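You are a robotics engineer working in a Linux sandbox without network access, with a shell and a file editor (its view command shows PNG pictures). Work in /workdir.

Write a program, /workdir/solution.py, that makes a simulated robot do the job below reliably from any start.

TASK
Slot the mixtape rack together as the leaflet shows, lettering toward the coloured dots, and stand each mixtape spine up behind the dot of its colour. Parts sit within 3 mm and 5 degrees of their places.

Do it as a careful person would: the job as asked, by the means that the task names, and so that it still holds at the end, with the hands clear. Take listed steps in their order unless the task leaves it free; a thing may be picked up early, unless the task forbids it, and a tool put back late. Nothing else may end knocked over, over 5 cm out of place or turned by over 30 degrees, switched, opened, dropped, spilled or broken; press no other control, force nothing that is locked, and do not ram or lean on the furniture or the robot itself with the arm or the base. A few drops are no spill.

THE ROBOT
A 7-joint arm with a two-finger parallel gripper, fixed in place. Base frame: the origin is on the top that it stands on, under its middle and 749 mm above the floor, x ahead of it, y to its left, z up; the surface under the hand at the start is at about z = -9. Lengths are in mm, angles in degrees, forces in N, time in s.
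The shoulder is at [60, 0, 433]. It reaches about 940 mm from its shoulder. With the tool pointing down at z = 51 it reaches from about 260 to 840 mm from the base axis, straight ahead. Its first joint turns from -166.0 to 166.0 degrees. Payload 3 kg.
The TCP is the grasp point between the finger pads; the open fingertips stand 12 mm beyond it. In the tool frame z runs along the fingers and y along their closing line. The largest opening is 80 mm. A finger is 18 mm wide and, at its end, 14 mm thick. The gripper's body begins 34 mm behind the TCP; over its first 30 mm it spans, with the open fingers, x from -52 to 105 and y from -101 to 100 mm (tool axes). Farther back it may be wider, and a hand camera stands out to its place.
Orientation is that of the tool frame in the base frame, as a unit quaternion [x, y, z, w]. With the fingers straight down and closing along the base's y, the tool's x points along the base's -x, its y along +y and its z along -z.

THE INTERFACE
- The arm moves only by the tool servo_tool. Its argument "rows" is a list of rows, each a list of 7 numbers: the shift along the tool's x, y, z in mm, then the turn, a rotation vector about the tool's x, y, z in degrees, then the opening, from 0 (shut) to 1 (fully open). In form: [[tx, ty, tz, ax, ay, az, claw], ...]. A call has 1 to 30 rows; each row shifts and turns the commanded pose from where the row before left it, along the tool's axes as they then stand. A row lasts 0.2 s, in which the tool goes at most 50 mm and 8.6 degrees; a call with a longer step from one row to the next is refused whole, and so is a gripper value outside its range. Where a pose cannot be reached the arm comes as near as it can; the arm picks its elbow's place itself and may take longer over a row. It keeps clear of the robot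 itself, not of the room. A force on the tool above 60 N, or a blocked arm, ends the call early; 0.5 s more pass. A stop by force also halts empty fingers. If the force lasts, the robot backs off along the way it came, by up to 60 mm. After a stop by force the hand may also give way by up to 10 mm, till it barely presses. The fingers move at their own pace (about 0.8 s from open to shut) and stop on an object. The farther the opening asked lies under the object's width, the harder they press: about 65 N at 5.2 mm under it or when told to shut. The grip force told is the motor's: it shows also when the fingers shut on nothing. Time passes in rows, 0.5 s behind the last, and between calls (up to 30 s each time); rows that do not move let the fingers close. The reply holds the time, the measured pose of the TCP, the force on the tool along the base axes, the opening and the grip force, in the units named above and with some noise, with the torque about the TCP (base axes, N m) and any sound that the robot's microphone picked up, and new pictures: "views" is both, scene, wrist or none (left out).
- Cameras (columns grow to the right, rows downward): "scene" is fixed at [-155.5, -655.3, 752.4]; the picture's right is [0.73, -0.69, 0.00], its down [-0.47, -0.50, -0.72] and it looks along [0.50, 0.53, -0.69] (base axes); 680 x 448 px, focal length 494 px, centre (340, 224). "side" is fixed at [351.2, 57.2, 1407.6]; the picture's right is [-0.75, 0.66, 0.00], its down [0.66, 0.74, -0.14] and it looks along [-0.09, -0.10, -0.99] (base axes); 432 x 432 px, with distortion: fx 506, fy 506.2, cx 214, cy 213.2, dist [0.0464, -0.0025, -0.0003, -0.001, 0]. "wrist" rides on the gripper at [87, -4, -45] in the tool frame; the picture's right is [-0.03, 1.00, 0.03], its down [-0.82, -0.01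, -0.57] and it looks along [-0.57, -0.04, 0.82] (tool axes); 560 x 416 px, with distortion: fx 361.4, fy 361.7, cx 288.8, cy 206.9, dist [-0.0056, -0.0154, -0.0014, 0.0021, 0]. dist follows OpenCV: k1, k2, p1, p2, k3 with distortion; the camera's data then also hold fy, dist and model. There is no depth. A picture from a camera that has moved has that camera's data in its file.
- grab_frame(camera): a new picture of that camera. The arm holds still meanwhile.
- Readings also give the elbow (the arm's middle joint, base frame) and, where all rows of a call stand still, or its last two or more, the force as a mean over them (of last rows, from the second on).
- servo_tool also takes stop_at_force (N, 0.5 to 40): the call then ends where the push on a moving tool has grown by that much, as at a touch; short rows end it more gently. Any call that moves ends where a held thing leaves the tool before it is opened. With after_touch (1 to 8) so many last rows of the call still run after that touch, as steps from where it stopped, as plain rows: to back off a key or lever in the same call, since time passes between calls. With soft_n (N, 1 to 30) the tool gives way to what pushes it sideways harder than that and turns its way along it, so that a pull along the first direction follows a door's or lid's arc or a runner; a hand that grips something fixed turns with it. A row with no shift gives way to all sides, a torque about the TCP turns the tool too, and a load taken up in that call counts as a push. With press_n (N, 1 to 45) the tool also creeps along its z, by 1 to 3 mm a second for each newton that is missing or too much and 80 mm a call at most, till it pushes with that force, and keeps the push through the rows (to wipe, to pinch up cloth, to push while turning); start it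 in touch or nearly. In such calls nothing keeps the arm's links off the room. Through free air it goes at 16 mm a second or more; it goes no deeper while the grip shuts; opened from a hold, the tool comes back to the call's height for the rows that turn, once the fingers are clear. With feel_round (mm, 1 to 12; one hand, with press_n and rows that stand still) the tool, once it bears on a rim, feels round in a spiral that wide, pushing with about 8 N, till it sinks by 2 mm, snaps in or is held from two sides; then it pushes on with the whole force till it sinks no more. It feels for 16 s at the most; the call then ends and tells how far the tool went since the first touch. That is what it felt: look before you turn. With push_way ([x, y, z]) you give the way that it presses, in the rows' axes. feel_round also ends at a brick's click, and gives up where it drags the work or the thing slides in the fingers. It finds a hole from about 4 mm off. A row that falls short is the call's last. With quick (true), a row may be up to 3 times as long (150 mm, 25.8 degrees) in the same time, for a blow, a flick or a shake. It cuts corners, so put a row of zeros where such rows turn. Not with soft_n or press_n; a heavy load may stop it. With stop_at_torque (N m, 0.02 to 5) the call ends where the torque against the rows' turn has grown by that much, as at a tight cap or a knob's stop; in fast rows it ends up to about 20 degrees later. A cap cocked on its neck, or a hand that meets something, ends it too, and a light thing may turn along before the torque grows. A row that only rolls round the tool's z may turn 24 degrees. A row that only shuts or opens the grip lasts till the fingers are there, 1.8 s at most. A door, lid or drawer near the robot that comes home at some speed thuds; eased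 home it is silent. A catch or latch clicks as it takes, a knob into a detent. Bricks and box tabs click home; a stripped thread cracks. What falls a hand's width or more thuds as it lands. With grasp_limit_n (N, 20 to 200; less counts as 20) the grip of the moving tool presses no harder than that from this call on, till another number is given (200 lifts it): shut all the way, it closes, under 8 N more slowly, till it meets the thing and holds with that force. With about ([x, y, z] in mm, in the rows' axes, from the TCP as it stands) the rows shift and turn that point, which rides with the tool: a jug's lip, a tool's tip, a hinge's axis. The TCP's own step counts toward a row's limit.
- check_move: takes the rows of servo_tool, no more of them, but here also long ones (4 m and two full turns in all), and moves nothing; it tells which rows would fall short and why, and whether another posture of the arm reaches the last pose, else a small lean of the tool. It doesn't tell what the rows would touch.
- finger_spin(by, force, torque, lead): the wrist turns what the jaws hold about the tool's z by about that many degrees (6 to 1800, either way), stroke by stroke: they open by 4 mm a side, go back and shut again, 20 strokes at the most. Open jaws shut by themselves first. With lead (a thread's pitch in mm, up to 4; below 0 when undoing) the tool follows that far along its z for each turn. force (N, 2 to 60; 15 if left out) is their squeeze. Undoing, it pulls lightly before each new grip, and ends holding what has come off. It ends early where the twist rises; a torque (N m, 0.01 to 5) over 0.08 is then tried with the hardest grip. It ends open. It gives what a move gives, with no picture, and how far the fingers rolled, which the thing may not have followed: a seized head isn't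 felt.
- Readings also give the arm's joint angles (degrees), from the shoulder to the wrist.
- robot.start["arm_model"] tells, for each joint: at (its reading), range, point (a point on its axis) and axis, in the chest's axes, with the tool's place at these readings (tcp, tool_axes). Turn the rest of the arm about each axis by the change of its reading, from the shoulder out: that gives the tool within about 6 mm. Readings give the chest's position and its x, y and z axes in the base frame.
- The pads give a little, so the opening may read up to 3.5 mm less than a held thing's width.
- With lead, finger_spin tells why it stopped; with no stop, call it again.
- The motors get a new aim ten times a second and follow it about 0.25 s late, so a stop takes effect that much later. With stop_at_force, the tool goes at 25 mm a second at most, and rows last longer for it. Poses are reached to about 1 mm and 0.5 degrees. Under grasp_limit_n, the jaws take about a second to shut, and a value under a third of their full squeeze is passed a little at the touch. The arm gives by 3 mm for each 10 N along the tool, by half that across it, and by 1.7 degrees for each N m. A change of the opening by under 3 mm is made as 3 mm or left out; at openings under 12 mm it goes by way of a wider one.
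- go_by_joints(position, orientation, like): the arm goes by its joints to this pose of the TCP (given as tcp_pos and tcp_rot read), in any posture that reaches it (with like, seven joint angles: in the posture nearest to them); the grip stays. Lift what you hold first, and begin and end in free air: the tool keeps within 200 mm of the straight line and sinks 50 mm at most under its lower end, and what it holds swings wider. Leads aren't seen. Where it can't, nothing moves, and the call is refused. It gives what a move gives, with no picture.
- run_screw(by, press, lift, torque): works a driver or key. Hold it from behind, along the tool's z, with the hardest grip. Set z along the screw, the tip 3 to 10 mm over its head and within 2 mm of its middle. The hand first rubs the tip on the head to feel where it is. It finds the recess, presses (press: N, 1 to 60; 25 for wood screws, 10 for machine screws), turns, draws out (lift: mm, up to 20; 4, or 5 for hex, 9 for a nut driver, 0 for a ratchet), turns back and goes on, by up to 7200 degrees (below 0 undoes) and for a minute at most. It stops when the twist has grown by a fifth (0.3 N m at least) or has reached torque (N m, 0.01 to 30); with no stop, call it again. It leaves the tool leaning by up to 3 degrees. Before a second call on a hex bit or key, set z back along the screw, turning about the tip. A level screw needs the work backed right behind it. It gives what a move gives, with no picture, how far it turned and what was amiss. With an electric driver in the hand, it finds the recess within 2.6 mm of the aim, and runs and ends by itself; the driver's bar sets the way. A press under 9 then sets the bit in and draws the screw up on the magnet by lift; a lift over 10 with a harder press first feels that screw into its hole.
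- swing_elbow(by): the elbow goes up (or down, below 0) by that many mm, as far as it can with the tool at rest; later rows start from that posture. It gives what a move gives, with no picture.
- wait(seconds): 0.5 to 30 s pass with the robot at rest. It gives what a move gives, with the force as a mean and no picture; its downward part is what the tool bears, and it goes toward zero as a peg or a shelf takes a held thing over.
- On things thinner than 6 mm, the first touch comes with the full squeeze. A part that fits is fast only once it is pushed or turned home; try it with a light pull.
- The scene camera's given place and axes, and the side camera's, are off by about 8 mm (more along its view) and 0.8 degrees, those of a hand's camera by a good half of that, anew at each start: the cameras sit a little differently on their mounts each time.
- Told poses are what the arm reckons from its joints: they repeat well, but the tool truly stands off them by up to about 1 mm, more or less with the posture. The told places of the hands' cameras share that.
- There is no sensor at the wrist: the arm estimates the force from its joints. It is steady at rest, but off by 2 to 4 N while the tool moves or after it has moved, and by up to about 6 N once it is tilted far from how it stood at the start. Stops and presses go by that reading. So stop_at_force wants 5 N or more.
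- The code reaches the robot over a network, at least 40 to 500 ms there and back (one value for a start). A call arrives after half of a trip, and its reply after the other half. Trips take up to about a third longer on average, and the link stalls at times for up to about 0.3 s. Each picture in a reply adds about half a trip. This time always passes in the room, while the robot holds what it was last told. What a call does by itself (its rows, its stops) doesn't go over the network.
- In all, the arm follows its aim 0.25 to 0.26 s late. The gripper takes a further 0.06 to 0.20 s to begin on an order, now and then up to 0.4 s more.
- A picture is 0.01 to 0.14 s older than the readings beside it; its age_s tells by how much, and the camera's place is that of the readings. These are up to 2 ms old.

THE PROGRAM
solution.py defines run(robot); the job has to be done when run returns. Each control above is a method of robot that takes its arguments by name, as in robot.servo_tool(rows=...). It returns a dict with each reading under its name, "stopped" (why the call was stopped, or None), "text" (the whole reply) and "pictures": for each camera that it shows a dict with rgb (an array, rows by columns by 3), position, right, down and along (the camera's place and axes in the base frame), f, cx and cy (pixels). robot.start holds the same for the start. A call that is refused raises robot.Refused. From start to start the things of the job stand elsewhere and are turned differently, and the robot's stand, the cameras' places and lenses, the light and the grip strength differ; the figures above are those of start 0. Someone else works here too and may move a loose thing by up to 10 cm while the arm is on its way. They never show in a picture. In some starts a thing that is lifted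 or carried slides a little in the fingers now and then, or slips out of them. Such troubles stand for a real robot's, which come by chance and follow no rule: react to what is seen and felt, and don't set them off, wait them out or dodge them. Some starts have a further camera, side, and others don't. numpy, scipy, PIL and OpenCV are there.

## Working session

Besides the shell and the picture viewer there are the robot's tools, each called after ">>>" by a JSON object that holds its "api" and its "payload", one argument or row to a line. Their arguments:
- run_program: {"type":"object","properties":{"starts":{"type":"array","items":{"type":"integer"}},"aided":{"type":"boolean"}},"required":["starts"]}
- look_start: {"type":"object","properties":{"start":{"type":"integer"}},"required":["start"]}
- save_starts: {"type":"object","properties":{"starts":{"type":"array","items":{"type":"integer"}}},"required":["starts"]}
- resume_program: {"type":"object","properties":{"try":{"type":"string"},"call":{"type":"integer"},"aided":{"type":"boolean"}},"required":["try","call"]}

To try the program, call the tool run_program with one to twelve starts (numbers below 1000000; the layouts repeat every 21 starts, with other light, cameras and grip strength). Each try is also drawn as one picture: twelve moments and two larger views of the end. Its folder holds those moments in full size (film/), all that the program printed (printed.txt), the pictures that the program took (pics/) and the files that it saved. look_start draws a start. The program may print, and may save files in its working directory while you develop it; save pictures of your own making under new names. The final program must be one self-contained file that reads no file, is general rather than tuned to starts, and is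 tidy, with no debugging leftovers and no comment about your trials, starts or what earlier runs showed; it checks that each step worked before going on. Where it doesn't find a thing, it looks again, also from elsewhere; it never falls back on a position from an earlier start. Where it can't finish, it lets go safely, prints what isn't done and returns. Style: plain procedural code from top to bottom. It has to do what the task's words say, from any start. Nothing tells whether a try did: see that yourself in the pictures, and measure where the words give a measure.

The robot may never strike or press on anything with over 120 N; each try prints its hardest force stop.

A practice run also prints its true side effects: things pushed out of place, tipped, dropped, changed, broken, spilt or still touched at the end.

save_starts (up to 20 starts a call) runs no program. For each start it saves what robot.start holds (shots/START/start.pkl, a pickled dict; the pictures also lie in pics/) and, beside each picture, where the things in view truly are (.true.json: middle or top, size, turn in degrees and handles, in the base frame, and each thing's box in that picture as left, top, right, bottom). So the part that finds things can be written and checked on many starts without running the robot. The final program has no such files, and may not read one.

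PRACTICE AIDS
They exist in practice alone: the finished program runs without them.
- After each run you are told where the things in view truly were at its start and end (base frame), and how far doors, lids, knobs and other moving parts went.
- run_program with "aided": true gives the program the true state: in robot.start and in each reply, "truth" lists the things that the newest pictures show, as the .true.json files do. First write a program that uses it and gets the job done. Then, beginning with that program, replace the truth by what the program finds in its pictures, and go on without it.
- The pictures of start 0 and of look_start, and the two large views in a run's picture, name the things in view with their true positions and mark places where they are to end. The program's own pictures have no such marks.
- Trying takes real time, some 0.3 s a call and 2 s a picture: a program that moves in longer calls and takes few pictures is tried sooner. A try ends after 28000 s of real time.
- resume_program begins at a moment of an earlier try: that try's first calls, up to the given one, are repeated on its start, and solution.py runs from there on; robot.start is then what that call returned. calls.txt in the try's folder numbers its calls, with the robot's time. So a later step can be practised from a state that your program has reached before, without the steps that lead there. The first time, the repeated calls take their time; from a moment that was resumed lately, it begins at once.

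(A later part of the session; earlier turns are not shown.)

>>> {"api": "run_program", "payload": {
  "starts": [54,72,77,78,80,81,82,83,84,85,86,88],
  "aided": true
}}

```text
start 54: the program ran to its end; ended at 416 s after 162 calls; force stops 0; side effects: wj swift foot tipped; wj swift collar tipped; wj swift knob tipped; picture: runs/031_start54/film.png
truly, at the start (base frame, mm): rack divider middle [284.0, 188.0, 32.0], turned -175.0 degrees; rack divider middle [287.0, 144.0, 32.0], turned -175.0 degrees; rack divider middle [291.0, 99.0, 32.0], turned -176.0 degrees; rack divider middle [295.0, 54.0, 32.0], turned -175.0 degrees; front rail middle [189.0, -174.0, 20.0], turned 95.0 degrees; rack sign middle [435.0, -154.0, 50.0], turned 94.0 degrees; red mixtape middle [411.0, -519.0, 36.0], turned -175.0 degrees; orange mixtape middle [267.0, -478.0, 36.0], turned -175.0 degrees; yellow mixtape middle [406.0, -449.0, 36.0], turned -175.0 degrees; green mixtape middle [264.0, -442.0, 36.0], turned -174.0 degrees; teal mixtape middle [400.0, -378.0, 36.0], turned 4.0 degrees; blue mixtape middle [270.0, -513.0, 36.0], turned -175.0 degrees; purple mixtape middle [408.0, -484.0, 36.0], turned -175.0 degrees; pink mixtape middle [403.0, -413.0, 36.0], turned -175.0 degrees; white mixtape middle [262.0, -407.0, 36.0], turned -175.0 degrees; mixtape rack leaflet middle [591.0, -55.0, 124.0], turned -85.0 degrees
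truly, at the end (base frame, mm): rack divider middle [308.0, -112.0, 37.0], turned -175.0 degrees; rack divider middle [290.0, -52.0, 38.0], turned -177.0 degrees; rack divider middle [317.0, -216.0, 37.0], turned -175.0 degrees; rack divider middle [325.0, -320.0, 37.0], turned -176.0 degrees; front rail middle [190.0, -174.0, 20.0], turned 95.0 degrees; rack sign middle [435.0, -154.0, 50.0], turned 94.0 degrees; red mixtape middle [411.0, -519.0, 36.0], turned -175.0 degrees; orange mixtape middle [267.0, -478.0, 36.0], turned -175.0 degrees; yellow mixtape middle [406.0, -449.0, 36.0], turned -175.0 degrees; green mixtape middle [265.0, -442.0, 36.0], turned -174.0 degrees; teal mixtape middle [400.0, -378.0, 36.0], turned 4.0 degrees; blue mixtape middle [270.0, -513.0, 36.0], turned -175.0 degrees; purple mixtape middle [409.0, -484.0, 36.0], turned -175.0 degrees; pink mixtape middle [403.0, -413.0, 36.0], turned -175.0 degrees; white mixtape middle [262.0, -407.0, 36.0], turned -175.0 degrees; tape rack base middle [312.0, -164.0, 19.0], turned -85.0 degrees
divider 3: the fingers don't hold it
divider 4: no grip brings it to its place
divider 4: no grip brings it to its place
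divider 4: no grip brings it to its place
divider 4: no grip brings it to its place
Not done: divider 4, the sign, the front rail, the mixtape for dot 1, the mixtape for dot 2, the mixtape for dot 3, the mixtape for dot 4, the mixtape for dot 5, the mixtape for dot 6, the mixtape for dot 7, the mixtape for dot 8, the mixtape for dot 9

start 72: the program ran to its end; ended at 1919 s after 745 calls; force stops 1, the hardest at 60 N; side effects: wj mix yellow was dropped, not set down; wj rack wall1 was dropped, not set down; wj mix pink was dropped, not set down; picture: runs/031_start72/film.png
truly, at the start (base frame, mm): rack divider middle [274.0, 185.0, 35.0], turned -168.0 degrees; rack divider middle [284.0, 139.0, 35.0], turned -168.0 degrees; rack divider middle [294.0, 92.0, 35.0], turned -168.0 degrees; rack divider middle [304.0, 45.0, 35.0], turned -168.0 degrees; front rail middle [225.0, -211.0, 22.0], turned 102.0 degrees; rack sign middle [482.0, -156.0, 54.0], turned 102.0 degrees; red mixtape middle [508.0, -546.0, 39.0], turned -168.0 degrees; orange mixtape middle [350.0, -522.0, 39.0], turned -168.0 degrees; yellow mixtape middle [492.0, -472.0, 39.0], turned -168.0 degrees; green mixtape middle [333.0, -487.0, 39.0], turned -168.0 degrees; teal mixtape middle [476.0, -398.0, 39.0], turned -168.0 degrees; blue mixtape middle [358.0, -559.0, 39.0], turned -168.0 degrees; purple mixtape middle [500.0, -509.0, 39.0], turned -168.0 degrees; pink mixtape middle [484.0, -435.0, 39.0], turned -168.0 degrees; white mixtape middle [334.0, -448.0, 39.0], turned -168.0 degrees; tape rack base middle [353.0, -183.0, 21.0], turned -78.0 degrees
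truly, at the end (base frame, mm): rack divider middle [344.0, -129.0, 40.0], turned -166.0 degrees; rack divider middle [318.0, -20.0, 40.0], turned 14.0 degrees; rack divider middle [370.0, -237.0, 40.0], turned -166.0 degrees; rack divider middle [396.0, -346.0, 40.0], turned -166.0 degrees; front rail middle [298.0, -197.0, 52.0], turned 103.0 degrees; rack sign middle [417.0, -168.0, 84.0], turned -77.0 degrees; red mixtape middle [325.0, -40.0, 61.0], turned 14.0 degrees; orange mixtape middle [332.0, -74.0, 61.0], turned 14.0 degrees; yellow mixtape middle [486.0, -473.0, 39.0], turned -168.0 degrees; green mixtape middle [350.0, -149.0, 61.0], turned -167.0 degrees; teal mixtape middle [358.0, -183.0, 61.0], turned 13.0 degrees; blue mixtape middle [365.0, -217.0, 61.0], turned -167.0 degrees; purple mixtape middle [375.0, -258.0, 60.0], turned -167.0 degrees; pink mixtape middle [465.0, -396.0, 23.0], turned -168.0 degrees; white mixtape middle [334.0, -448.0, 39.0], turned -168.0 degrees; tape rack base middle [357.0, -183.0, 21.0], turned -77.0 degrees
divider 3: the fingers don't hold it
divider 4: it is not where it was
the front rail: it is not where it was
the front rail: it is not where it was
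the front rail: it is not where it was
the mixtape for dot 3: the fingers don't hold it
the mixtape for dot 3: no grip brings it to its place
the mixtape for dot 5: it doesn't sit right
the mixtape for dot 7: it is not where it was
the mixtape for dot 8: the fingers did not get round it
the mixtape for dot 8: the fingers don't hold it
the mixtape for dot 8: the fingers can't reach the spot to press on
the mixtape for dot 8: the fingers can't reach the spot to press on
the mixtape for dot 8: the fingers can't reach the spot to press on
gave up

start 77: the program ran to its end; ended at 1675 s after 646 calls; force stops 0; side effects: none; picture: runs/031_start77/film.png
truly, at the start (base frame, mm): rack divider middle [317.0, 351.0, 34.0], turned -177.0 degrees; rack divider middle [320.0, 304.0, 34.0], turned -177.0 degrees; rack divider middle [322.0, 257.0, 34.0], turned -177.0 degrees; rack divider middle [325.0, 209.0, 34.0], turned -177.0 degrees; front rail middle [210.0, -34.0, 22.0], turned 102.0 degrees; rack sign middle [467.0, -13.0, 53.0], turned 93.0 degrees; red mixtape middle [431.0, -397.0, 38.0], turned -177.0 degrees; orange mixtape middle [281.0, -349.0, 38.0], turned -177.0 degrees; yellow mixtape middle [427.0, -322.0, 38.0], turned -178.0 degrees; green mixtape middle [279.0, -312.0, 38.0], turned -177.0 degrees; teal mixtape middle [423.0, -248.0, 38.0], turned -177.0 degrees; blue mixtape middle [283.0, -386.0, 38.0], turned -177.0 degrees; purple mixtape middle [429.0, -360.0, 38.0], turned -177.0 degrees; pink mixtape middle [425.0, -285.0, 38.0], turned -177.0 degrees; white mixtape middle [277.0, -274.0, 38.0], turned 3.0 degrees; duster middle [307.0, -582.0, 9.0], its own corners [[248.0, -565.0, 6.0], [258.0, -646.0, -5.0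], [384.0, -512.0, -5.0], [327.0, -443.0, -3.0]], 32% lying open
truly, at the end (base frame, mm): rack divider middle [334.0, 35.0, 39.0], turned -177.0 degrees; rack divider middle [328.0, 145.0, 39.0], turned 3.0 degrees; rack divider middle [340.0, -75.0, 39.0], turned -177.0 degrees; rack divider middle [346.0, -185.0, 39.0], turned -177.0 degrees; front rail middle [277.0, -23.0, 51.0], turned 93.0 degrees; rack sign middle [396.0, -16.0, 83.0], turned -87.0 degrees; red mixtape middle [330.0, 124.0, 59.0], turned 3.0 degrees; orange mixtape middle [331.0, 90.0, 59.0], turned 3.0 degrees; yellow mixtape middle [333.0, 55.0, 59.0], turned -177.0 degrees; green mixtape middle [335.0, 14.0, 59.0], turned -176.0 degrees; teal mixtape middle [336.0, -20.0, 59.0], turned -177.0 degrees; blue mixtape middle [338.0, -55.0, 59.0], turned 3.0 degrees; purple mixtape middle [340.0, -96.0, 59.0], turned -177.0 degrees; pink mixtape middle [343.0, -130.0, 59.0], turned 3.0 degrees; white mixtape middle [344.0, -164.0, 59.0], turned 3.0 degrees; tape rack base middle [337.0, -20.0, 20.0], turned -87.0 degrees
divider 3: the fingers don't hold it
the mixtape for dot 3: the fingers don't hold it
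the mixtape for dot 8: the fingers don't hold it
The rack is built and all mixtapes are in their places.

start 78: the program ran to its end; ended at 1772 s after 763 calls; force stops 0; side effects: none; picture: runs/031_start78/film.png
truly, at the start (base frame, mm): rack divider middle [363.0, 217.0, 31.0], turned 166.0 degrees; rack divider middle [351.0, 171.0, 31.0], turned 166.0 degrees; rack divider middle [339.0, 125.0, 31.0], turned 166.0 degrees; rack divider middle [328.0, 79.0, 31.0], turned 166.0 degrees; front rail middle [145.0, -113.0, 19.0], turned 76.0 degrees; rack sign middle [398.0, -177.0, 51.0], turned 76.0 degrees; red mixtape middle [249.0, -535.0, 36.0], turned 166.0 degrees; orange mixtape middle [119.0, -444.0, 36.0], turned 166.0 degrees; yellow mixtape middle [268.0, -463.0, 36.0], turned 166.0 degrees; green mixtape middle [128.0, -408.0, 36.0], turned 166.0 degrees; teal mixtape middle [286.0, -390.0, 36.0], turned 166.0 degrees; blue mixtape middle [110.0, -481.0, 36.0], turned 166.0 degrees; purple mixtape middle [258.0, -499.0, 36.0], turned 166.0 degrees; pink mixtape middle [277.0, -426.0, 36.0], turned 166.0 degrees; white mixtape middle [137.0, -372.0, 36.0], turned 166.0 degrees; tape rack base middle [271.0, -145.0, 17.0], turned -104.0 degrees
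truly, at the end (base frame, mm): rack divider middle [285.0, -91.0, 36.0], turned 166.0 degrees; rack divider middle [312.0, 16.0, 36.0], turned 166.0 degrees; rack divider middle [258.0, -199.0, 36.0], turned 166.0 degrees; rack divider middle [231.0, -306.0, 36.0], turned 166.0 degrees; front rail middle [213.0, -130.0, 49.0], turned 76.0 degrees; rack sign middle [330.0, -160.0, 80.0], turned -104.0 degrees; red mixtape middle [307.0, -4.0, 57.0], turned 167.0 degrees; orange mixtape middle [298.0, -38.0, 57.0], turned -14.0 degrees; yellow mixtape middle [387.0, -342.0, 10.0], turned -168.0 degrees; green mixtape middle [279.0, -112.0, 57.0], turned 166.0 degrees; teal mixtape middle [270.0, -145.0, 58.0], turned 167.0 degrees; blue mixtape middle [262.0, -179.0, 57.0], turned 166.0 degrees; purple mixtape middle [252.0, -219.0, 57.0], turned -14.0 degrees; pink mixtape middle [244.0, -252.0, 57.0], turned -14.0 degrees; white mixtape middle [236.0, -286.0, 57.0], turned 166.0 degrees; tape rack base middle [271.0, -145.0, 17.0], turned -104.0 degrees
divider 3: the fingers don't hold it
the mixtape for dot 3: the fingers don't hold it
the mixtape for dot 3: no grip brings it to its place
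the mixtape for dot 8: the fingers don't hold it
the mixtape for dot 3: the fingers can't reach the spot to press on
the mixtape for dot 3: the fingers can't reach the spot to press on
the mixtape for dot 3: the fingers can't reach the spot to press on
the mixtape for dot 3: no grip brings it to its place
the mixtape for dot 3: no grip brings it to its place
the mixtape for dot 3: no grip brings it to its place
Not done: the mixtape for dot 3

start 80: the program ran to its end; ended at 1736 s after 760 calls; force stops 0; side effects: none; picture: runs/031_start80/film.png
truly, at the start (base frame, mm): rack divider middle [341.0, 243.0, 33.0], turned 174.0 degrees; rack divider middle [336.0, 198.0, 33.0], turned 174.0 degrees; rack divider middle [331.0, 152.0, 33.0], turned 174.0 degrees; rack divider middle [326.0, 107.0, 33.0], turned 174.0 degrees; front rail middle [178.0, -101.0, 21.0], turned 84.0 degrees; rack sign middle [427.0, -128.0, 52.0], turned 84.0 degrees; red mixtape middle [334.0, -489.0, 38.0], turned 174.0 degrees; orange mixtape middle [198.0, -420.0, 38.0], turned 174.0 degrees; yellow mixtape middle [342.0, -418.0, 38.0], turned 174.0 degrees; green mixtape middle [195.0, -383.0, 38.0], turned 174.0 degrees; teal mixtape middle [349.0, -346.0, 38.0], turned 174.0 degrees; blue mixtape middle [194.0, -456.0, 38.0], turned 174.0 degrees; purple mixtape middle [338.0, -454.0, 38.0], turned 174.0 degrees; pink mixtape middle [346.0, -382.0, 38.0], turned 174.0 degrees; white mixtape middle [206.0, -348.0, 38.0], turned 174.0 degrees; mixtape rack leaflet middle [583.0, -80.0, 130.0], turned -96.0 degrees
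truly, at the end (base frame, mm): rack divider middle [308.0, -62.0, 38.0], turned 173.0 degrees; rack divider middle [320.0, 44.0, 38.0], turned -7.0 degrees; rack divider middle [297.0, -168.0, 38.0], turned 173.0 degrees; rack divider middle [285.0, -274.0, 38.0], turned 174.0 degrees; front rail middle [245.0, -108.0, 50.0], turned 84.0 degrees; rack sign middle [360.0, -122.0, 80.0], turned -96.0 degrees; red mixtape middle [317.0, 24.0, 58.0], turned -5.0 degrees; orange mixtape middle [313.0, -9.0, 58.0], turned -7.0 degrees; yellow mixtape middle [309.0, -42.0, 58.0], turned -6.0 degrees; green mixtape middle [306.0, -82.0, 58.0], turned -5.0 degrees; teal mixtape middle [303.0, -115.0, 58.0], turned 175.0 degrees; blue mixtape middle [299.0, -148.0, 58.0], turned -6.0 degrees; purple mixtape middle [294.0, -188.0, 58.0], turned 173.0 degrees; pink mixtape middle [290.0, -221.0, 58.0], turned -6.0 degrees; white mixtape middle [287.0, -254.0, 58.0], turned 173.0 degrees; tape rack base middle [303.0, -115.0, 20.0], turned -96.0 degrees
divider 3: the fingers don't hold it
divider 4: it is not where it was
the mixtape for dot 3: the fingers don't hold it
the mixtape for dot 8: the fingers don't hold it
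The rack is built and all mixtapes are in their places.

start 81: the program ran to its end; ended at 378 s after 166 calls; force stops 0; side effects: none; picture: runs/031_start81/film.png
truly, at the start (base frame, mm): rack divider middle [308.0, 183.0, 30.0], turned 179.0 degrees; rack divider middle [307.0, 138.0, 30.0], turned 179.0 degrees; rack divider middle [306.0, 92.0, 30.0], turned 179.0 degrees; rack divider middle [305.0, 47.0, 30.0], turned 179.0 degrees; front rail middle [175.0, -172.0, 18.0], turned 89.0 degrees; rack sign middle [425.0, -178.0, 49.0], turned 89.0 degrees; red mixtape middle [363.0, -544.0, 34.0], turned 179.0 degrees; orange mixtape middle [222.0, -487.0, 34.0], turned 179.0 degrees; yellow mixtape middle [365.0, -472.0, 34.0], turned 179.0 degrees; green mixtape middle [223.0, -451.0, 34.0], turned 179.0 degrees; teal mixtape middle [367.0, -400.0, 34.0], turned 0.0 degrees; blue mixtape middle [222.0, -523.0, 34.0], turned 179.0 degrees; purple mixtape middle [364.0, -508.0, 34.0], turned 179.0 degrees; pink mixtape middle [366.0, -436.0, 34.0], turned 179.0 degrees; white mixtape middle [224.0, -415.0, 34.0], turned 179.0 degrees; tape rack base middle [300.0, -175.0, 17.0], turned -91.0 degrees
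truly, at the end (base frame, mm): rack divider middle [301.0, -122.0, 35.0], turned 179.0 degrees; rack divider middle [362.0, 26.0, 17.0], turned 179.0 degrees; rack divider middle [299.0, -228.0, 35.0], turned 179.0 degrees; rack divider middle [297.0, -334.0, 35.0], turned 179.0 degrees; front rail middle [175.0, -172.0, 18.0], turned 89.0 degrees; rack sign middle [425.0, -178.0, 49.0], turned 89.0 degrees; red mixtape middle [363.0, -544.0, 34.0], turned 179.0 degrees; orange mixtape middle [223.0, -487.0, 34.0], turned 179.0 degrees; yellow mixtape middle [365.0, -472.0, 34.0], turned 179.0 degrees; green mixtape middle [223.0, -451.0, 34.0], turned 179.0 degrees; teal mixtape middle [367.0, -400.0, 34.0], turned 0.0 degrees; blue mixtape middle [222.0, -523.0, 34.0], turned 179.0 degrees; purple mixtape middle [364.0, -508.0, 34.0], turned 179.0 degrees; pink mixtape middle [366.0, -436.0, 34.0], turned 179.0 degrees; white mixtape middle [224.0, -415.0, 34.0], turned 179.0 degrees; tape rack base middle [300.0, -175.0, 17.0], turned -91.0 degrees
divider 3: the fingers don't hold it
divider 4: no grip brings it to its place
divider 4: no grip brings it to its place
divider 4: no grip brings it to its place
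divider 4: no grip brings it to its place
Not done: divider 4, the sign, the front rail, the mixtape for dot 1, the mixtape for dot 2, the mixtape for dot 3, the mixtape for dot 4, the mixtape for dot 5, the mixtape for dot 6, the mixtape for dot 7, the mixtape for dot 8, the mixtape for dot 9

start 82: the program ran to its end; ended at 500 s after 224 calls; force stops 2, the hardest at 60 N; side effects: wj swift foot tipped; wj swift collar tipped; picture: runs/031_start82/film.png
truly, at the start (base frame, mm): rack divider middle [257.0, 254.0, 29.0], turned -166.0 degrees; rack divider middle [261.0, 207.0, 29.0], turned -165.0 degrees; rack divider middle [272.0, 162.0, 29.0], turned -165.0 degrees; rack divider middle [284.0, 117.0, 29.0], turned -165.0 degrees; front rail middle [217.0, -133.0, 17.0], turned 105.0 degrees; rack sign middle [464.0, -69.0, 48.0], turned 105.0 degrees; red mixtape middle [504.0, -445.0, 34.0], turned -165.0 degrees; orange mixtape middle [351.0, -428.0, 34.0], turned -165.0 degrees; yellow mixtape middle [486.0, -374.0, 34.0], turned -165.0 degrees; green mixtape middle [341.0, -393.0, 34.0], turned -165.0 degrees; teal mixtape middle [467.0, -303.0, 34.0], turned -165.0 degrees; blue mixtape middle [360.0, -464.0, 34.0], turned -165.0 degrees; purple mixtape middle [495.0, -410.0, 34.0], turned -165.0 degrees; pink mixtape middle [477.0, -339.0, 34.0], turned -165.0 degrees; white mixtape middle [332.0, -357.0, 34.0], turned -165.0 degrees; tape rack base middle [340.0, -101.0, 16.0], turned -75.0 degrees
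truly, at the end (base frame, mm): rack divider middle [329.0, 109.0, 47.0], turned -166.0 degrees; rack divider middle [247.0, 16.0, 19.0], turned 108.0 degrees; rack divider middle [381.0, -100.0, 38.0], turned -166.0 degrees; rack divider middle [407.0, -205.0, 34.0], turned -166.0 degrees; front rail middle [217.0, -130.0, 17.0], turned 105.0 degrees; rack sign middle [463.0, -66.0, 48.0], turned 104.0 degrees; red mixtape middle [504.0, -442.0, 34.0], turned -166.0 degrees; orange mixtape middle [350.0, -425.0, 34.0], turned -165.0 degrees; yellow mixtape middle [485.0, -371.0, 34.0], turned -166.0 degrees; green mixtape middle [341.0, -389.0, 34.0], turned -166.0 degrees; teal mixtape middle [467.0, -300.0, 34.0], turned -166.0 degrees; blue mixtape middle [359.0, -460.0, 34.0], turned -166.0 degrees; purple mixtape middle [494.0, -406.0, 34.0], turned -166.0 degrees; pink mixtape middle [476.0, -335.0, 34.0], turned -166.0 degrees; white mixtape middle [332.0, -354.0, 34.0], turned -166.0 degrees; tape rack base middle [367.0, -47.0, 22.0], turned -76.0 degrees
divider 3: the fingers don't hold it
divider 3: it is not where it was
divider 3: no grip brings it to its place
divider 3: no grip brings it to its place
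divider 3: no grip brings it to its place
divider 3: no grip brings it to its place
Not done: divider 3, the sign, the front rail, the mixtape for dot 1, the mixtape for dot 2, the mixtape for dot 3, the mixtape for dot 4, the mixtape for dot 5, the mixtape for dot 6, the mixtape for dot 7, the mixtape for dot 8, the mixtape for dot 9

start 83: the program ran to its end; ended at 1241 s after 561 calls; force stops 0; side effects: none; picture: runs/031_start83/film.png
truly, at the start (base frame, mm): rack divider middle [308.0, -615.0, 34.0], turned 0.0 degrees; rack divider middle [314.0, -568.0, 34.0], turned 0.0 degrees; rack divider middle [308.0, -523.0, 34.0], turned -179.0 degrees; rack divider middle [307.0, -476.0, 34.0], turned 0.0 degrees; front rail middle [432.0, -250.0, 22.0], turned -90.0 degrees; rack sign middle [178.0, -252.0, 53.0], turned -90.0 degrees; red mixtape middle [230.0, 121.0, 39.0], turned 1.0 degrees; orange mixtape middle [375.0, 68.0, 39.0], turned 0.0 degrees; yellow mixtape middle [231.0, 48.0, 39.0], turned 0.0 degrees; green mixtape middle [375.0, 31.0, 39.0], turned 0.0 degrees; teal mixtape middle [231.0, -25.0, 39.0], turned 0.0 degrees; blue mixtape middle [375.0, 104.0, 39.0], turned 0.0 degrees; purple mixtape middle [230.0, 85.0, 39.0], turned 0.0 degrees; pink mixtape middle [238.0, 12.0, 39.0], turned 0.0 degrees; white mixtape middle [375.0, -5.0, 39.0], turned 0.0 degrees; tape rack base middle [305.0, -251.0, 21.0], turned 90.0 degrees
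truly, at the end (base frame, mm): rack divider middle [306.0, -305.0, 39.0], turned 0.0 degrees; rack divider middle [307.0, -413.0, 39.0], turned -180.0 degrees; rack divider middle [305.0, -198.0, 39.0], turned -180.0 degrees; rack divider middle [304.0, -90.0, 39.0], turned 1.0 degrees; front rail middle [364.0, -251.0, 51.0], turned -90.0 degrees; rack sign middle [247.0, -252.0, 82.0], turned 90.0 degrees; red mixtape middle [307.0, -393.0, 59.0], turned 1.0 degrees; orange mixtape middle [307.0, -359.0, 60.0], turned 180.0 degrees; yellow mixtape middle [306.0, -326.0, 59.0], turned 0.0 degrees; green mixtape middle [306.0, -285.0, 59.0], turned 180.0 degrees; teal mixtape middle [305.0, -252.0, 59.0], turned 0.0 degrees; blue mixtape middle [305.0, -218.0, 59.0], turned -179.0 degrees; purple mixtape middle [157.0, -125.0, 39.0], turned -86.0 degrees; pink mixtape middle [305.0, -144.0, 59.0], turned 0.0 degrees; white mixtape middle [304.0, -110.0, 59.0], turned 1.0 degrees; tape rack base middle [305.0, -252.0, 21.0], turned 90.0 degrees
divider 3: the fingers don't hold it
the mixtape for dot 7: the fingers don't hold it
the mixtape for dot 7: no grip brings it to its place
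the mixtape for dot 8: the fingers don't hold it
the mixtape for dot 7: no grip brings it to its place
the mixtape for dot 7: no grip brings it to its place
the mixtape for dot 7: no grip brings it to its place
Not done: the mixtape for dot 7

start 84: the program ran to its end; ended at 1367 s after 533 calls; force stops 1, the hardest at 60 N; side effects: none; picture: runs/031_start84/film.png
truly, at the start (base frame, mm): rack divider middle [371.0, 243.0, 29.0], turned 169.0 degrees; rack divider middle [363.0, 199.0, 29.0], turned 169.0 degrees; rack divider middle [355.0, 155.0, 29.0], turned 169.0 degrees; rack divider middle [346.0, 111.0, 29.0], turned 169.0 degrees; front rail middle [179.0, -73.0, 17.0], turned 83.0 degrees; rack sign middle [428.0, -128.0, 47.0], turned 79.0 degrees; red mixtape middle [309.0, -476.0, 33.0], turned 169.0 degrees; orange mixtape middle [180.0, -398.0, 33.0], turned 169.0 degrees; yellow mixtape middle [322.0, -406.0, 33.0], turned 169.0 degrees; green mixtape middle [187.0, -362.0, 33.0], turned 169.0 degrees; teal mixtape middle [335.0, -336.0, 33.0], turned 169.0 degrees; blue mixtape middle [174.0, -433.0, 33.0], turned 169.0 degrees; purple mixtape middle [315.0, -441.0, 33.0], turned 169.0 degrees; pink mixtape middle [328.0, -371.0, 33.0], turned 169.0 degrees; white mixtape middle [193.0, -327.0, 33.0], turned 168.0 degrees; tape rack base middle [306.0, -105.0, 16.0], turned -101.0 degrees
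truly, at the end (base frame, mm): rack divider middle [316.0, -53.0, 34.0], turned 169.0 degrees; rack divider middle [308.0, 81.0, 18.0], turned 169.0 degrees; rack divider middle [296.0, -156.0, 34.0], turned 169.0 degrees; rack divider middle [277.0, -260.0, 34.0], turned 169.0 degrees; front rail middle [179.0, -72.0, 17.0], turned 83.0 degrees; rack sign middle [428.0, -127.0, 47.0], turned 79.0 degrees; red mixtape middle [309.0, -475.0, 33.0], turned 169.0 degrees; orange mixtape middle [180.0, -397.0, 33.0], turned 169.0 degrees; yellow mixtape middle [322.0, -405.0, 33.0], turned 169.0 degrees; green mixtape middle [187.0, -362.0, 33.0], turned 169.0 degrees; teal mixtape middle [335.0, -335.0, 33.0], turned 169.0 degrees; blue mixtape middle [174.0, -432.0, 33.0], turned 169.0 degrees; purple mixtape middle [315.0, -440.0, 33.0], turned 169.0 degrees; pink mixtape middle [328.0, -370.0, 33.0], turned 169.0 degrees; white mixtape middle [193.0, -327.0, 33.0], turned 168.0 degrees; tape rack base middle [306.0, -105.0, 16.0], turned -101.0 degrees
divider 3: the fingers don't hold it
divider 4: it is not where it was
divider 4: it is not where it was
divider 4: it is not where it was
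divider 4: it is not where it was
divider 4: it is not where it was
divider 4: it is not where it was
divider 4: it is not where it was
divider 4: it is not where it was
divider 4: it is not where it was
divider 4: it is not where it was
divider 4: it is not where it was
divider 4: it is not where it was
gave up

start 85: the program ran to its end; ended at 2491 s after 904 calls; force stops 0; side effects: wj rack board was pushed out of place; picture: runs/031_start85/film.png
truly, at the start (base frame, mm): rack divider middle [313.0, 48.0, 29.0], turned 174.0 degrees; rack divider middle [309.0, 3.0, 29.0], turned 174.0 degrees; rack divider middle [304.0, -43.0, 29.0], turned -5.0 degrees; rack divider middle [300.0, -89.0, 29.0], turned 174.0 degrees; front rail middle [152.0, -299.0, 17.0], turned 84.0 degrees; rack sign middle [404.0, -324.0, 48.0], turned 84.0 degrees; red mixtape middle [313.0, -688.0, 33.0], turned 174.0 degrees; orange mixtape middle [176.0, -620.0, 33.0], turned 174.0 degrees; yellow mixtape middle [320.0, -616.0, 33.0], turned 174.0 degrees; green mixtape middle [179.0, -584.0, 33.0], turned 174.0 degrees; teal mixtape middle [328.0, -543.0, 33.0], turned 174.0 degrees; blue mixtape middle [172.0, -656.0, 33.0], turned 174.0 degrees; purple mixtape middle [317.0, -652.0, 33.0], turned -6.0 degrees; pink mixtape middle [324.0, -579.0, 33.0], turned 174.0 degrees; white mixtape middle [183.0, -547.0, 33.0], turned 174.0 degrees
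truly, at the end (base frame, mm): rack divider middle [266.0, -376.0, 34.0], turned 174.0 degrees; rack divider middle [277.0, -269.0, 34.0], turned 174.0 degrees; rack divider middle [255.0, -482.0, 34.0], turned -6.0 degrees; rack divider middle [243.0, -589.0, 34.0], turned 174.0 degrees; front rail middle [202.0, -423.0, 46.0], turned 84.0 degrees; rack sign middle [319.0, -436.0, 76.0], turned -96.0 degrees; red mixtape middle [276.0, -289.0, 53.0], turned -6.0 degrees; orange mixtape middle [273.0, -323.0, 53.0], turned 173.0 degrees; yellow mixtape middle [268.0, -356.0, 53.0], turned 174.0 degrees; green mixtape middle [264.0, -396.0, 53.0], turned 173.0 degrees; teal mixtape middle [260.0, -429.0, 53.0], turned -6.0 degrees; blue mixtape middle [256.0, -462.0, 54.0], turned 174.0 degrees; purple mixtape middle [252.0, -502.0, 54.0], turned -6.0 degrees; pink mixtape middle [239.0, -629.0, 22.0], turned -10.0 degrees; white mixtape middle [245.0, -569.0, 53.0], turned 174.0 degrees; tape rack base middle [260.0, -429.0, 16.0], turned -96.0 degrees
divider 3: the fingers don't hold it
the mixtape for dot 3: the fingers don't hold it
the mixtape for dot 3: it is not where it was
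the mixtape for dot 3: it is not where it was
the mixtape for dot 8: the fingers don't hold it
the mixtape for dot 8: no grip brings it to its place
the mixtape for dot 8: it is not where it was
the mixtape for dot 8: it is not where it was
the mixtape for dot 8: it is not where it was
the mixtape for dot 8: it is not where it was
the mixtape for dot 8: it is not where it was
the mixtape for dot 8: it is not where it was
the mixtape for dot 8: the fingers can't reach the spot to press on
the mixtape for dot 8: the fingers can't reach the spot to press on
gave up

start 86: the program ran to its end; ended at 1855 s after 710 calls; force stops 1, the hardest at 100 N; side effects: none; picture: runs/031_start86/film.png
truly, at the start (base frame, mm): rack divider middle [406.0, 78.0, 33.0], turned 148.0 degrees; rack divider middle [382.0, 38.0, 33.0], turned 148.0 degrees; rack divider middle [357.0, -2.0, 33.0], turned 148.0 degrees; rack divider middle [332.0, -42.0, 33.0], turned 148.0 degrees; front rail middle [103.0, -170.0, 21.0], turned 58.0 degrees; rack sign middle [323.0, -305.0, 52.0], turned 58.0 degrees; red mixtape middle [77.0, -599.0, 37.0], turned 148.0 degrees; orange mixtape middle [-19.0, -475.0, 37.0], turned 149.0 degrees; yellow mixtape middle [116.0, -536.0, 37.0], turned 148.0 degrees; green mixtape middle [0.0, -443.0, 37.0], turned 148.0 degrees; teal mixtape middle [155.0, -473.0, 37.0], turned 148.0 degrees; blue mixtape middle [-39.0, -507.0, 37.0], turned 148.0 degrees; purple mixtape middle [96.0, -568.0, 37.0], turned 148.0 degrees; pink mixtape middle [135.0, -504.0, 37.0], turned 148.0 degrees; white mixtape middle [20.0, -412.0, 37.0], turned 148.0 degrees; duster middle [-132.0, -682.0, 8.0], its own corners [[-170.0, -635.0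, 5.0], [-208.0, -707.0, -6.0], [-28.0, -669.0, -6.0], [-36.0, -580.0, -4.0]], 32% lying open
truly, at the end (base frame, mm): rack divider middle [242.0, -195.0, 38.0], turned 149.0 degrees; rack divider middle [298.0, -101.0, 38.0], turned -31.0 degrees; rack divider middle [186.0, -289.0, 38.0], turned 149.0 degrees; rack divider middle [130.0, -383.0, 38.0], turned 149.0 degrees; front rail middle [163.0, -211.0, 50.0], turned 59.0 degrees; rack sign middle [265.0, -272.0, 81.0], turned -121.0 degrees; red mixtape middle [288.0, -119.0, 58.0], turned 149.0 degrees; orange mixtape middle [271.0, -148.0, 58.0], turned 149.0 degrees; yellow mixtape middle [361.0, -458.0, 2.0], turned 1.0 degrees; green mixtape middle [232.0, -213.0, 58.0], turned -31.0 degrees; teal mixtape middle [214.0, -242.0, 58.0], turned -30.0 degrees; blue mixtape middle [197.0, -272.0, 58.0], turned 149.0 degrees; purple mixtape middle [177.0, -307.0, 58.0], turned 149.0 degrees; pink mixtape middle [170.0, -348.0, 69.0], turned -121.0 degrees; white mixtape middle [20.0, -412.0, 37.0], turned 148.0 degrees; tape rack base middle [214.0, -242.0, 19.0], turned -121.0 degrees
divider 3: the fingers don't hold it
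divider 4: it is not where it was
the mixtape for dot 3: the fingers don't hold it
the mixtape for dot 3: no grip brings it to its place
the mixtape for dot 5: it is not where it was
the mixtape for dot 6: it doesn't sit right
the mixtape for dot 8: the fingers don't hold it
the mixtape for dot 8: no grip brings it to its place
the mixtape for dot 9: no grip brings it to its place
the mixtape for dot 9: no grip brings it to its place
the mixtape for dot 3: no grip brings it to its place
the mixtape for dot 8: no grip brings it to its place
the mixtape for dot 9: no grip brings it to its place
the mixtape for dot 3: no grip brings it to its place
the mixtape for dot 8: no grip brings it to its place
the mixtape for dot 9: no grip brings it to its place
the mixtape for dot 3: no grip brings it to its place
the mixtape for dot 8: no grip brings it to its place
Not done: the mixtape for dot 3, the mixtape for dot 8, the mixtape for dot 9

start 88: the program ran to its end; ended at 1748 s after 787 calls; force stops 0; side effects: none; picture: runs/031_start88/film.png
truly, at the start (base frame, mm): rack divider middle [238.0, -577.0, 31.0], turned -7.0 degrees; rack divider middle [244.0, -529.0, 31.0], turned -7.0 degrees; rack divider middle [250.0, -482.0, 31.0], turned -7.0 degrees; rack divider middle [256.0, -435.0, 31.0], turned -7.0 degrees; front rail middle [414.0, -220.0, 18.0], turned -106.0 degrees; rack sign middle [154.0, -188.0, 50.0], turned -97.0 degrees; red mixtape middle [257.0, 188.0, 35.0], turned -7.0 degrees; orange mixtape middle [398.0, 114.0, 35.0], turned -7.0 degrees; yellow mixtape middle [247.0, 113.0, 35.0], turned -7.0 degrees; green mixtape middle [393.0, 76.0, 35.0], turned -7.0 degrees; teal mixtape middle [238.0, 38.0, 35.0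], turned 173.0 degrees; blue mixtape middle [402.0, 151.0, 35.0], turned -7.0 degrees; purple mixtape middle [252.0, 151.0, 35.0], turned -7.0 degrees; pink mixtape middle [252.0, 75.0, 35.0], turned -7.0 degrees; white mixtape middle [389.0, 39.0, 35.0], turned -7.0 degrees; tape rack base middle [284.0, -204.0, 17.0], turned 83.0 degrees
truly, at the end (base frame, mm): rack divider middle [272.0, -258.0, 36.0], turned -8.0 degrees; rack divider middle [257.0, -368.0, 36.0], turned -8.0 degrees; rack divider middle [288.0, -147.0, 36.0], turned -8.0 degrees; rack divider middle [304.0, -37.0, 36.0], turned -8.0 degrees; front rail middle [340.0, -211.0, 48.0], turned -98.0 degrees; rack sign middle [220.0, -194.0, 80.0], turned 82.0 degrees; red mixtape middle [114.0, 158.0, 4.0], turned -7.0 degrees; orange mixtape middle [264.0, -313.0, 57.0], turned -8.0 degrees; yellow mixtape middle [271.0, -278.0, 56.0], turned -8.0 degrees; green mixtape middle [275.0, -237.0, 57.0], turned -8.0 degrees; teal mixtape middle [280.0, -203.0, 56.0], turned 171.0 degrees; blue mixtape middle [285.0, -168.0, 56.0], turned -8.0 degrees; purple mixtape middle [292.0, -127.0, 56.0], turned -7.0 degrees; pink mixtape middle [150.0, 82.0, 9.0], turned -6.0 degrees; white mixtape middle [301.0, -58.0, 56.0], turned -8.0 degrees; tape rack base middle [280.0, -203.0, 17.0], turned 82.0 degrees
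divider 3: the fingers don't hold it
divider 4: something is in the way where it was to stand
the mixtape for dot 1: the fingers don't hold it
the mixtape for dot 1: it is not where it was
the mixtape for dot 1: it is not where it was
the mixtape for dot 1: it is not where it was
the mixtape for dot 1: the fingers can't reach the spot to press on
the mixtape for dot 1: the fingers can't reach the spot to press on
the mixtape for dot 1: it is not where it was
the mixtape for dot 1: it is not where it was
the mixtape for dot 7: the fingers don't hold it
the mixtape for dot 8: the fingers don't hold it
the mixtape for dot 8: no grip brings it to its place
the mixtape for dot 1: no grip brings it to its place
the mixtape for dot 8: no grip brings it to its place
the mixtape for dot 1: no grip brings it to its place
the mixtape for dot 8: no grip brings it to its place
the mixtape for dot 1: no grip brings it to its place
the mixtape for dot 8: no grip brings it to its place
Not done: the mixtape for dot 1, the mixtape for dot 8
```

```bash
cd /workdir && ls && wc -l src/* && ls runs | tail -15 && cat tmp/devtail.py && cat build.sh
```

```text
build.sh
pics
runs
shots
solution.py
src
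start0
tmp
   59 src/a_head.py
   72 src/b_shapes.py
  233 src/c_fit.py
  211 src/d_find.py
  111 src/e_arm.py
  205 src/f_move.py
  276 src/g_survey.py
  216 src/h_grasp.py
  521 src/i_work.py
 1904 total
030_start69
030_start72
030_start76
031_start54
031_start72
031_start77
031_start78
031_start80
031_start81
031_start82
031_start83
031_start84
031_start85
031_start86
031_start88


DEV = {'truth':[]}
KIND={'rack divider':'divider','front rail':'rail','rack sign':'sign','tape rack base':'base'}
def log(*a):
    np.set_printoptions(suppress=True,precision=1,linewidth=170,formatter={'float_kind':lambda x:'%.1f'%x})
    with open("log.txt","a") as f: print(*[("STOP" if isinstance(x,str) and "as much as was asked" in x else round(float(x),3) if isinstance(x,(float,np.floating)) else x) for x in a],file=f)
def dump(world,views):
    import pickle
    V=[{k:(x.astype(np.float16) if k=='image' else x) for k,x in v.items() if k not in('edges','lines')} for v in views]
    pickle.dump(dict(views=V,ordered=True,world={k:x for k,x in world.items() if k!='reply'},truth=DEV['robot'].start.get('truth')),open('survey.pkl','wb'))
def snap(robot,world):
    import pickle
    r=robot.grab_frame(camera="wrist");DEV['truth']=r.get('truth') or []
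    v=wrist_view(world, r["pictures"]["wrist"], world["reply"]["gripper_width"]);DEV['n']=DEV.get('n',0)+1
    log(' snap',DEV['n'],'t',world['reply']['time_s'])
    with open('snaps.pkl','ab') as f: T=[{k:x for k,x in t.items() if k not in('form','colours')} for t in world['things']];pickle.dump(({k:x for k,x in world.items() if k!='reply'}|{'truth':DEV['truth'],'things':T,'base':T[0] if T else None},v['width']),f)
    return v
def _kind(t): return KIND.get(t['name'],'tape' if t['name'].endswith('mixtape') else None)
def true_error(world,part):
    P=world['tool']@bounds(world,part)[0]
    e=[(moved(inverse(P),[t['centre']])[0],t['tilt'],np.ptp(t['foot_top_z'])-size_of(world,part['kind'])[2]) for t in DEV['truth'] if _kind(t)==part['kind']]
    if e: log('  true',*min(e,key=lambda x:np.linalg.norm(x[0])))
def true_changes(world):
    for t in DEV['truth']:
        if _kind(t) and min([np.linalg.norm(bounds(world,x)[0][:3,3]-t['centre']) for x in world['things'] if x['kind']==_kind(t)]+[999])>4: log('UNKNOWN',t['name'],t['centre'],t['yaw'],t['tilt'],t['foot_top_z'])
_note=note
def note(world,reply,aim):
    _note(world,reply,aim)
    x={k:v for k,v in reply.items() if k not in DEV['robot'].start and k!='stops so far' and 'allow' not in k and 'mean' not in k and 'as much as' not in str(v)}
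    if x: log('  !!',reply['time_s'],str(x)[:150],reply['tcp_pos'])

_run=run
def run(robot):
    import time
    t=time.time()
    try: _run(robot)
    except SystemError: print('gave up')
    r=robot.grab_frame(camera='scene')
    import pickle;pickle.dump(r.get('truth'),open('end.pkl','wb'));log('END real',round(time.time()-t),'cpu',round(time.process_time()))

DROPS={'divider':(3,),'tape':(3,8)};STOP=''
def dev_drop(robot,world,part,job):
    k=part['kind'];seen=DEV.setdefault('jobs'+k,[])
    if k==STOP: raise SystemError
    if job['name'] in seen: return
    seen.append(job['name'])
    if len(seen) in DROPS.get(k,()) and not part.get('fallen'):
        rng=np.random.default_rng(int(abs(world['tool'][0,3])))
        A=world['aim'];P=A@part['pose'];d=(seats(world,job)[0]-P)[:3,3]*[1,1,0];d=unit(d)*min(np.linalg.norm(d),330)*rng.uniform(0.05,0.75)
        g=shift(*d+[0,0,15])@shift(*A[:3,3])@turn(*P[:3,:3]@(rng.uniform(-1,1,3)*[8,6,15 if k in('tape','divider') else 2]))@shift(*-A[:3,3])@A
        slide(robot,world,(g,10),stop_at_force=15);log('DROP',k,six_of(inverse(world['kit'])@world['tool']@part['pose']));set_opening(robot,world,40);set_opening(robot,world,0)
def dev_trouble():
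    DEV['troubles']=DEV.get('troubles',0)+1
    if DEV['troubles']>12: raise SystemError
#!/bin/bash
cd /workdir
if [ "$1" = final ]; then cat src/[a-z]_*.py | grep -v '#dev$' > solution.py; else cat src/[a-z]_*.py tmp/devtail.py > solution.py; fi
python3 -c "import ast;ast.parse(open('solution.py').read())"; python3 -m pyflakes solution.py 2>/dev/null; wc -l solution.py
```

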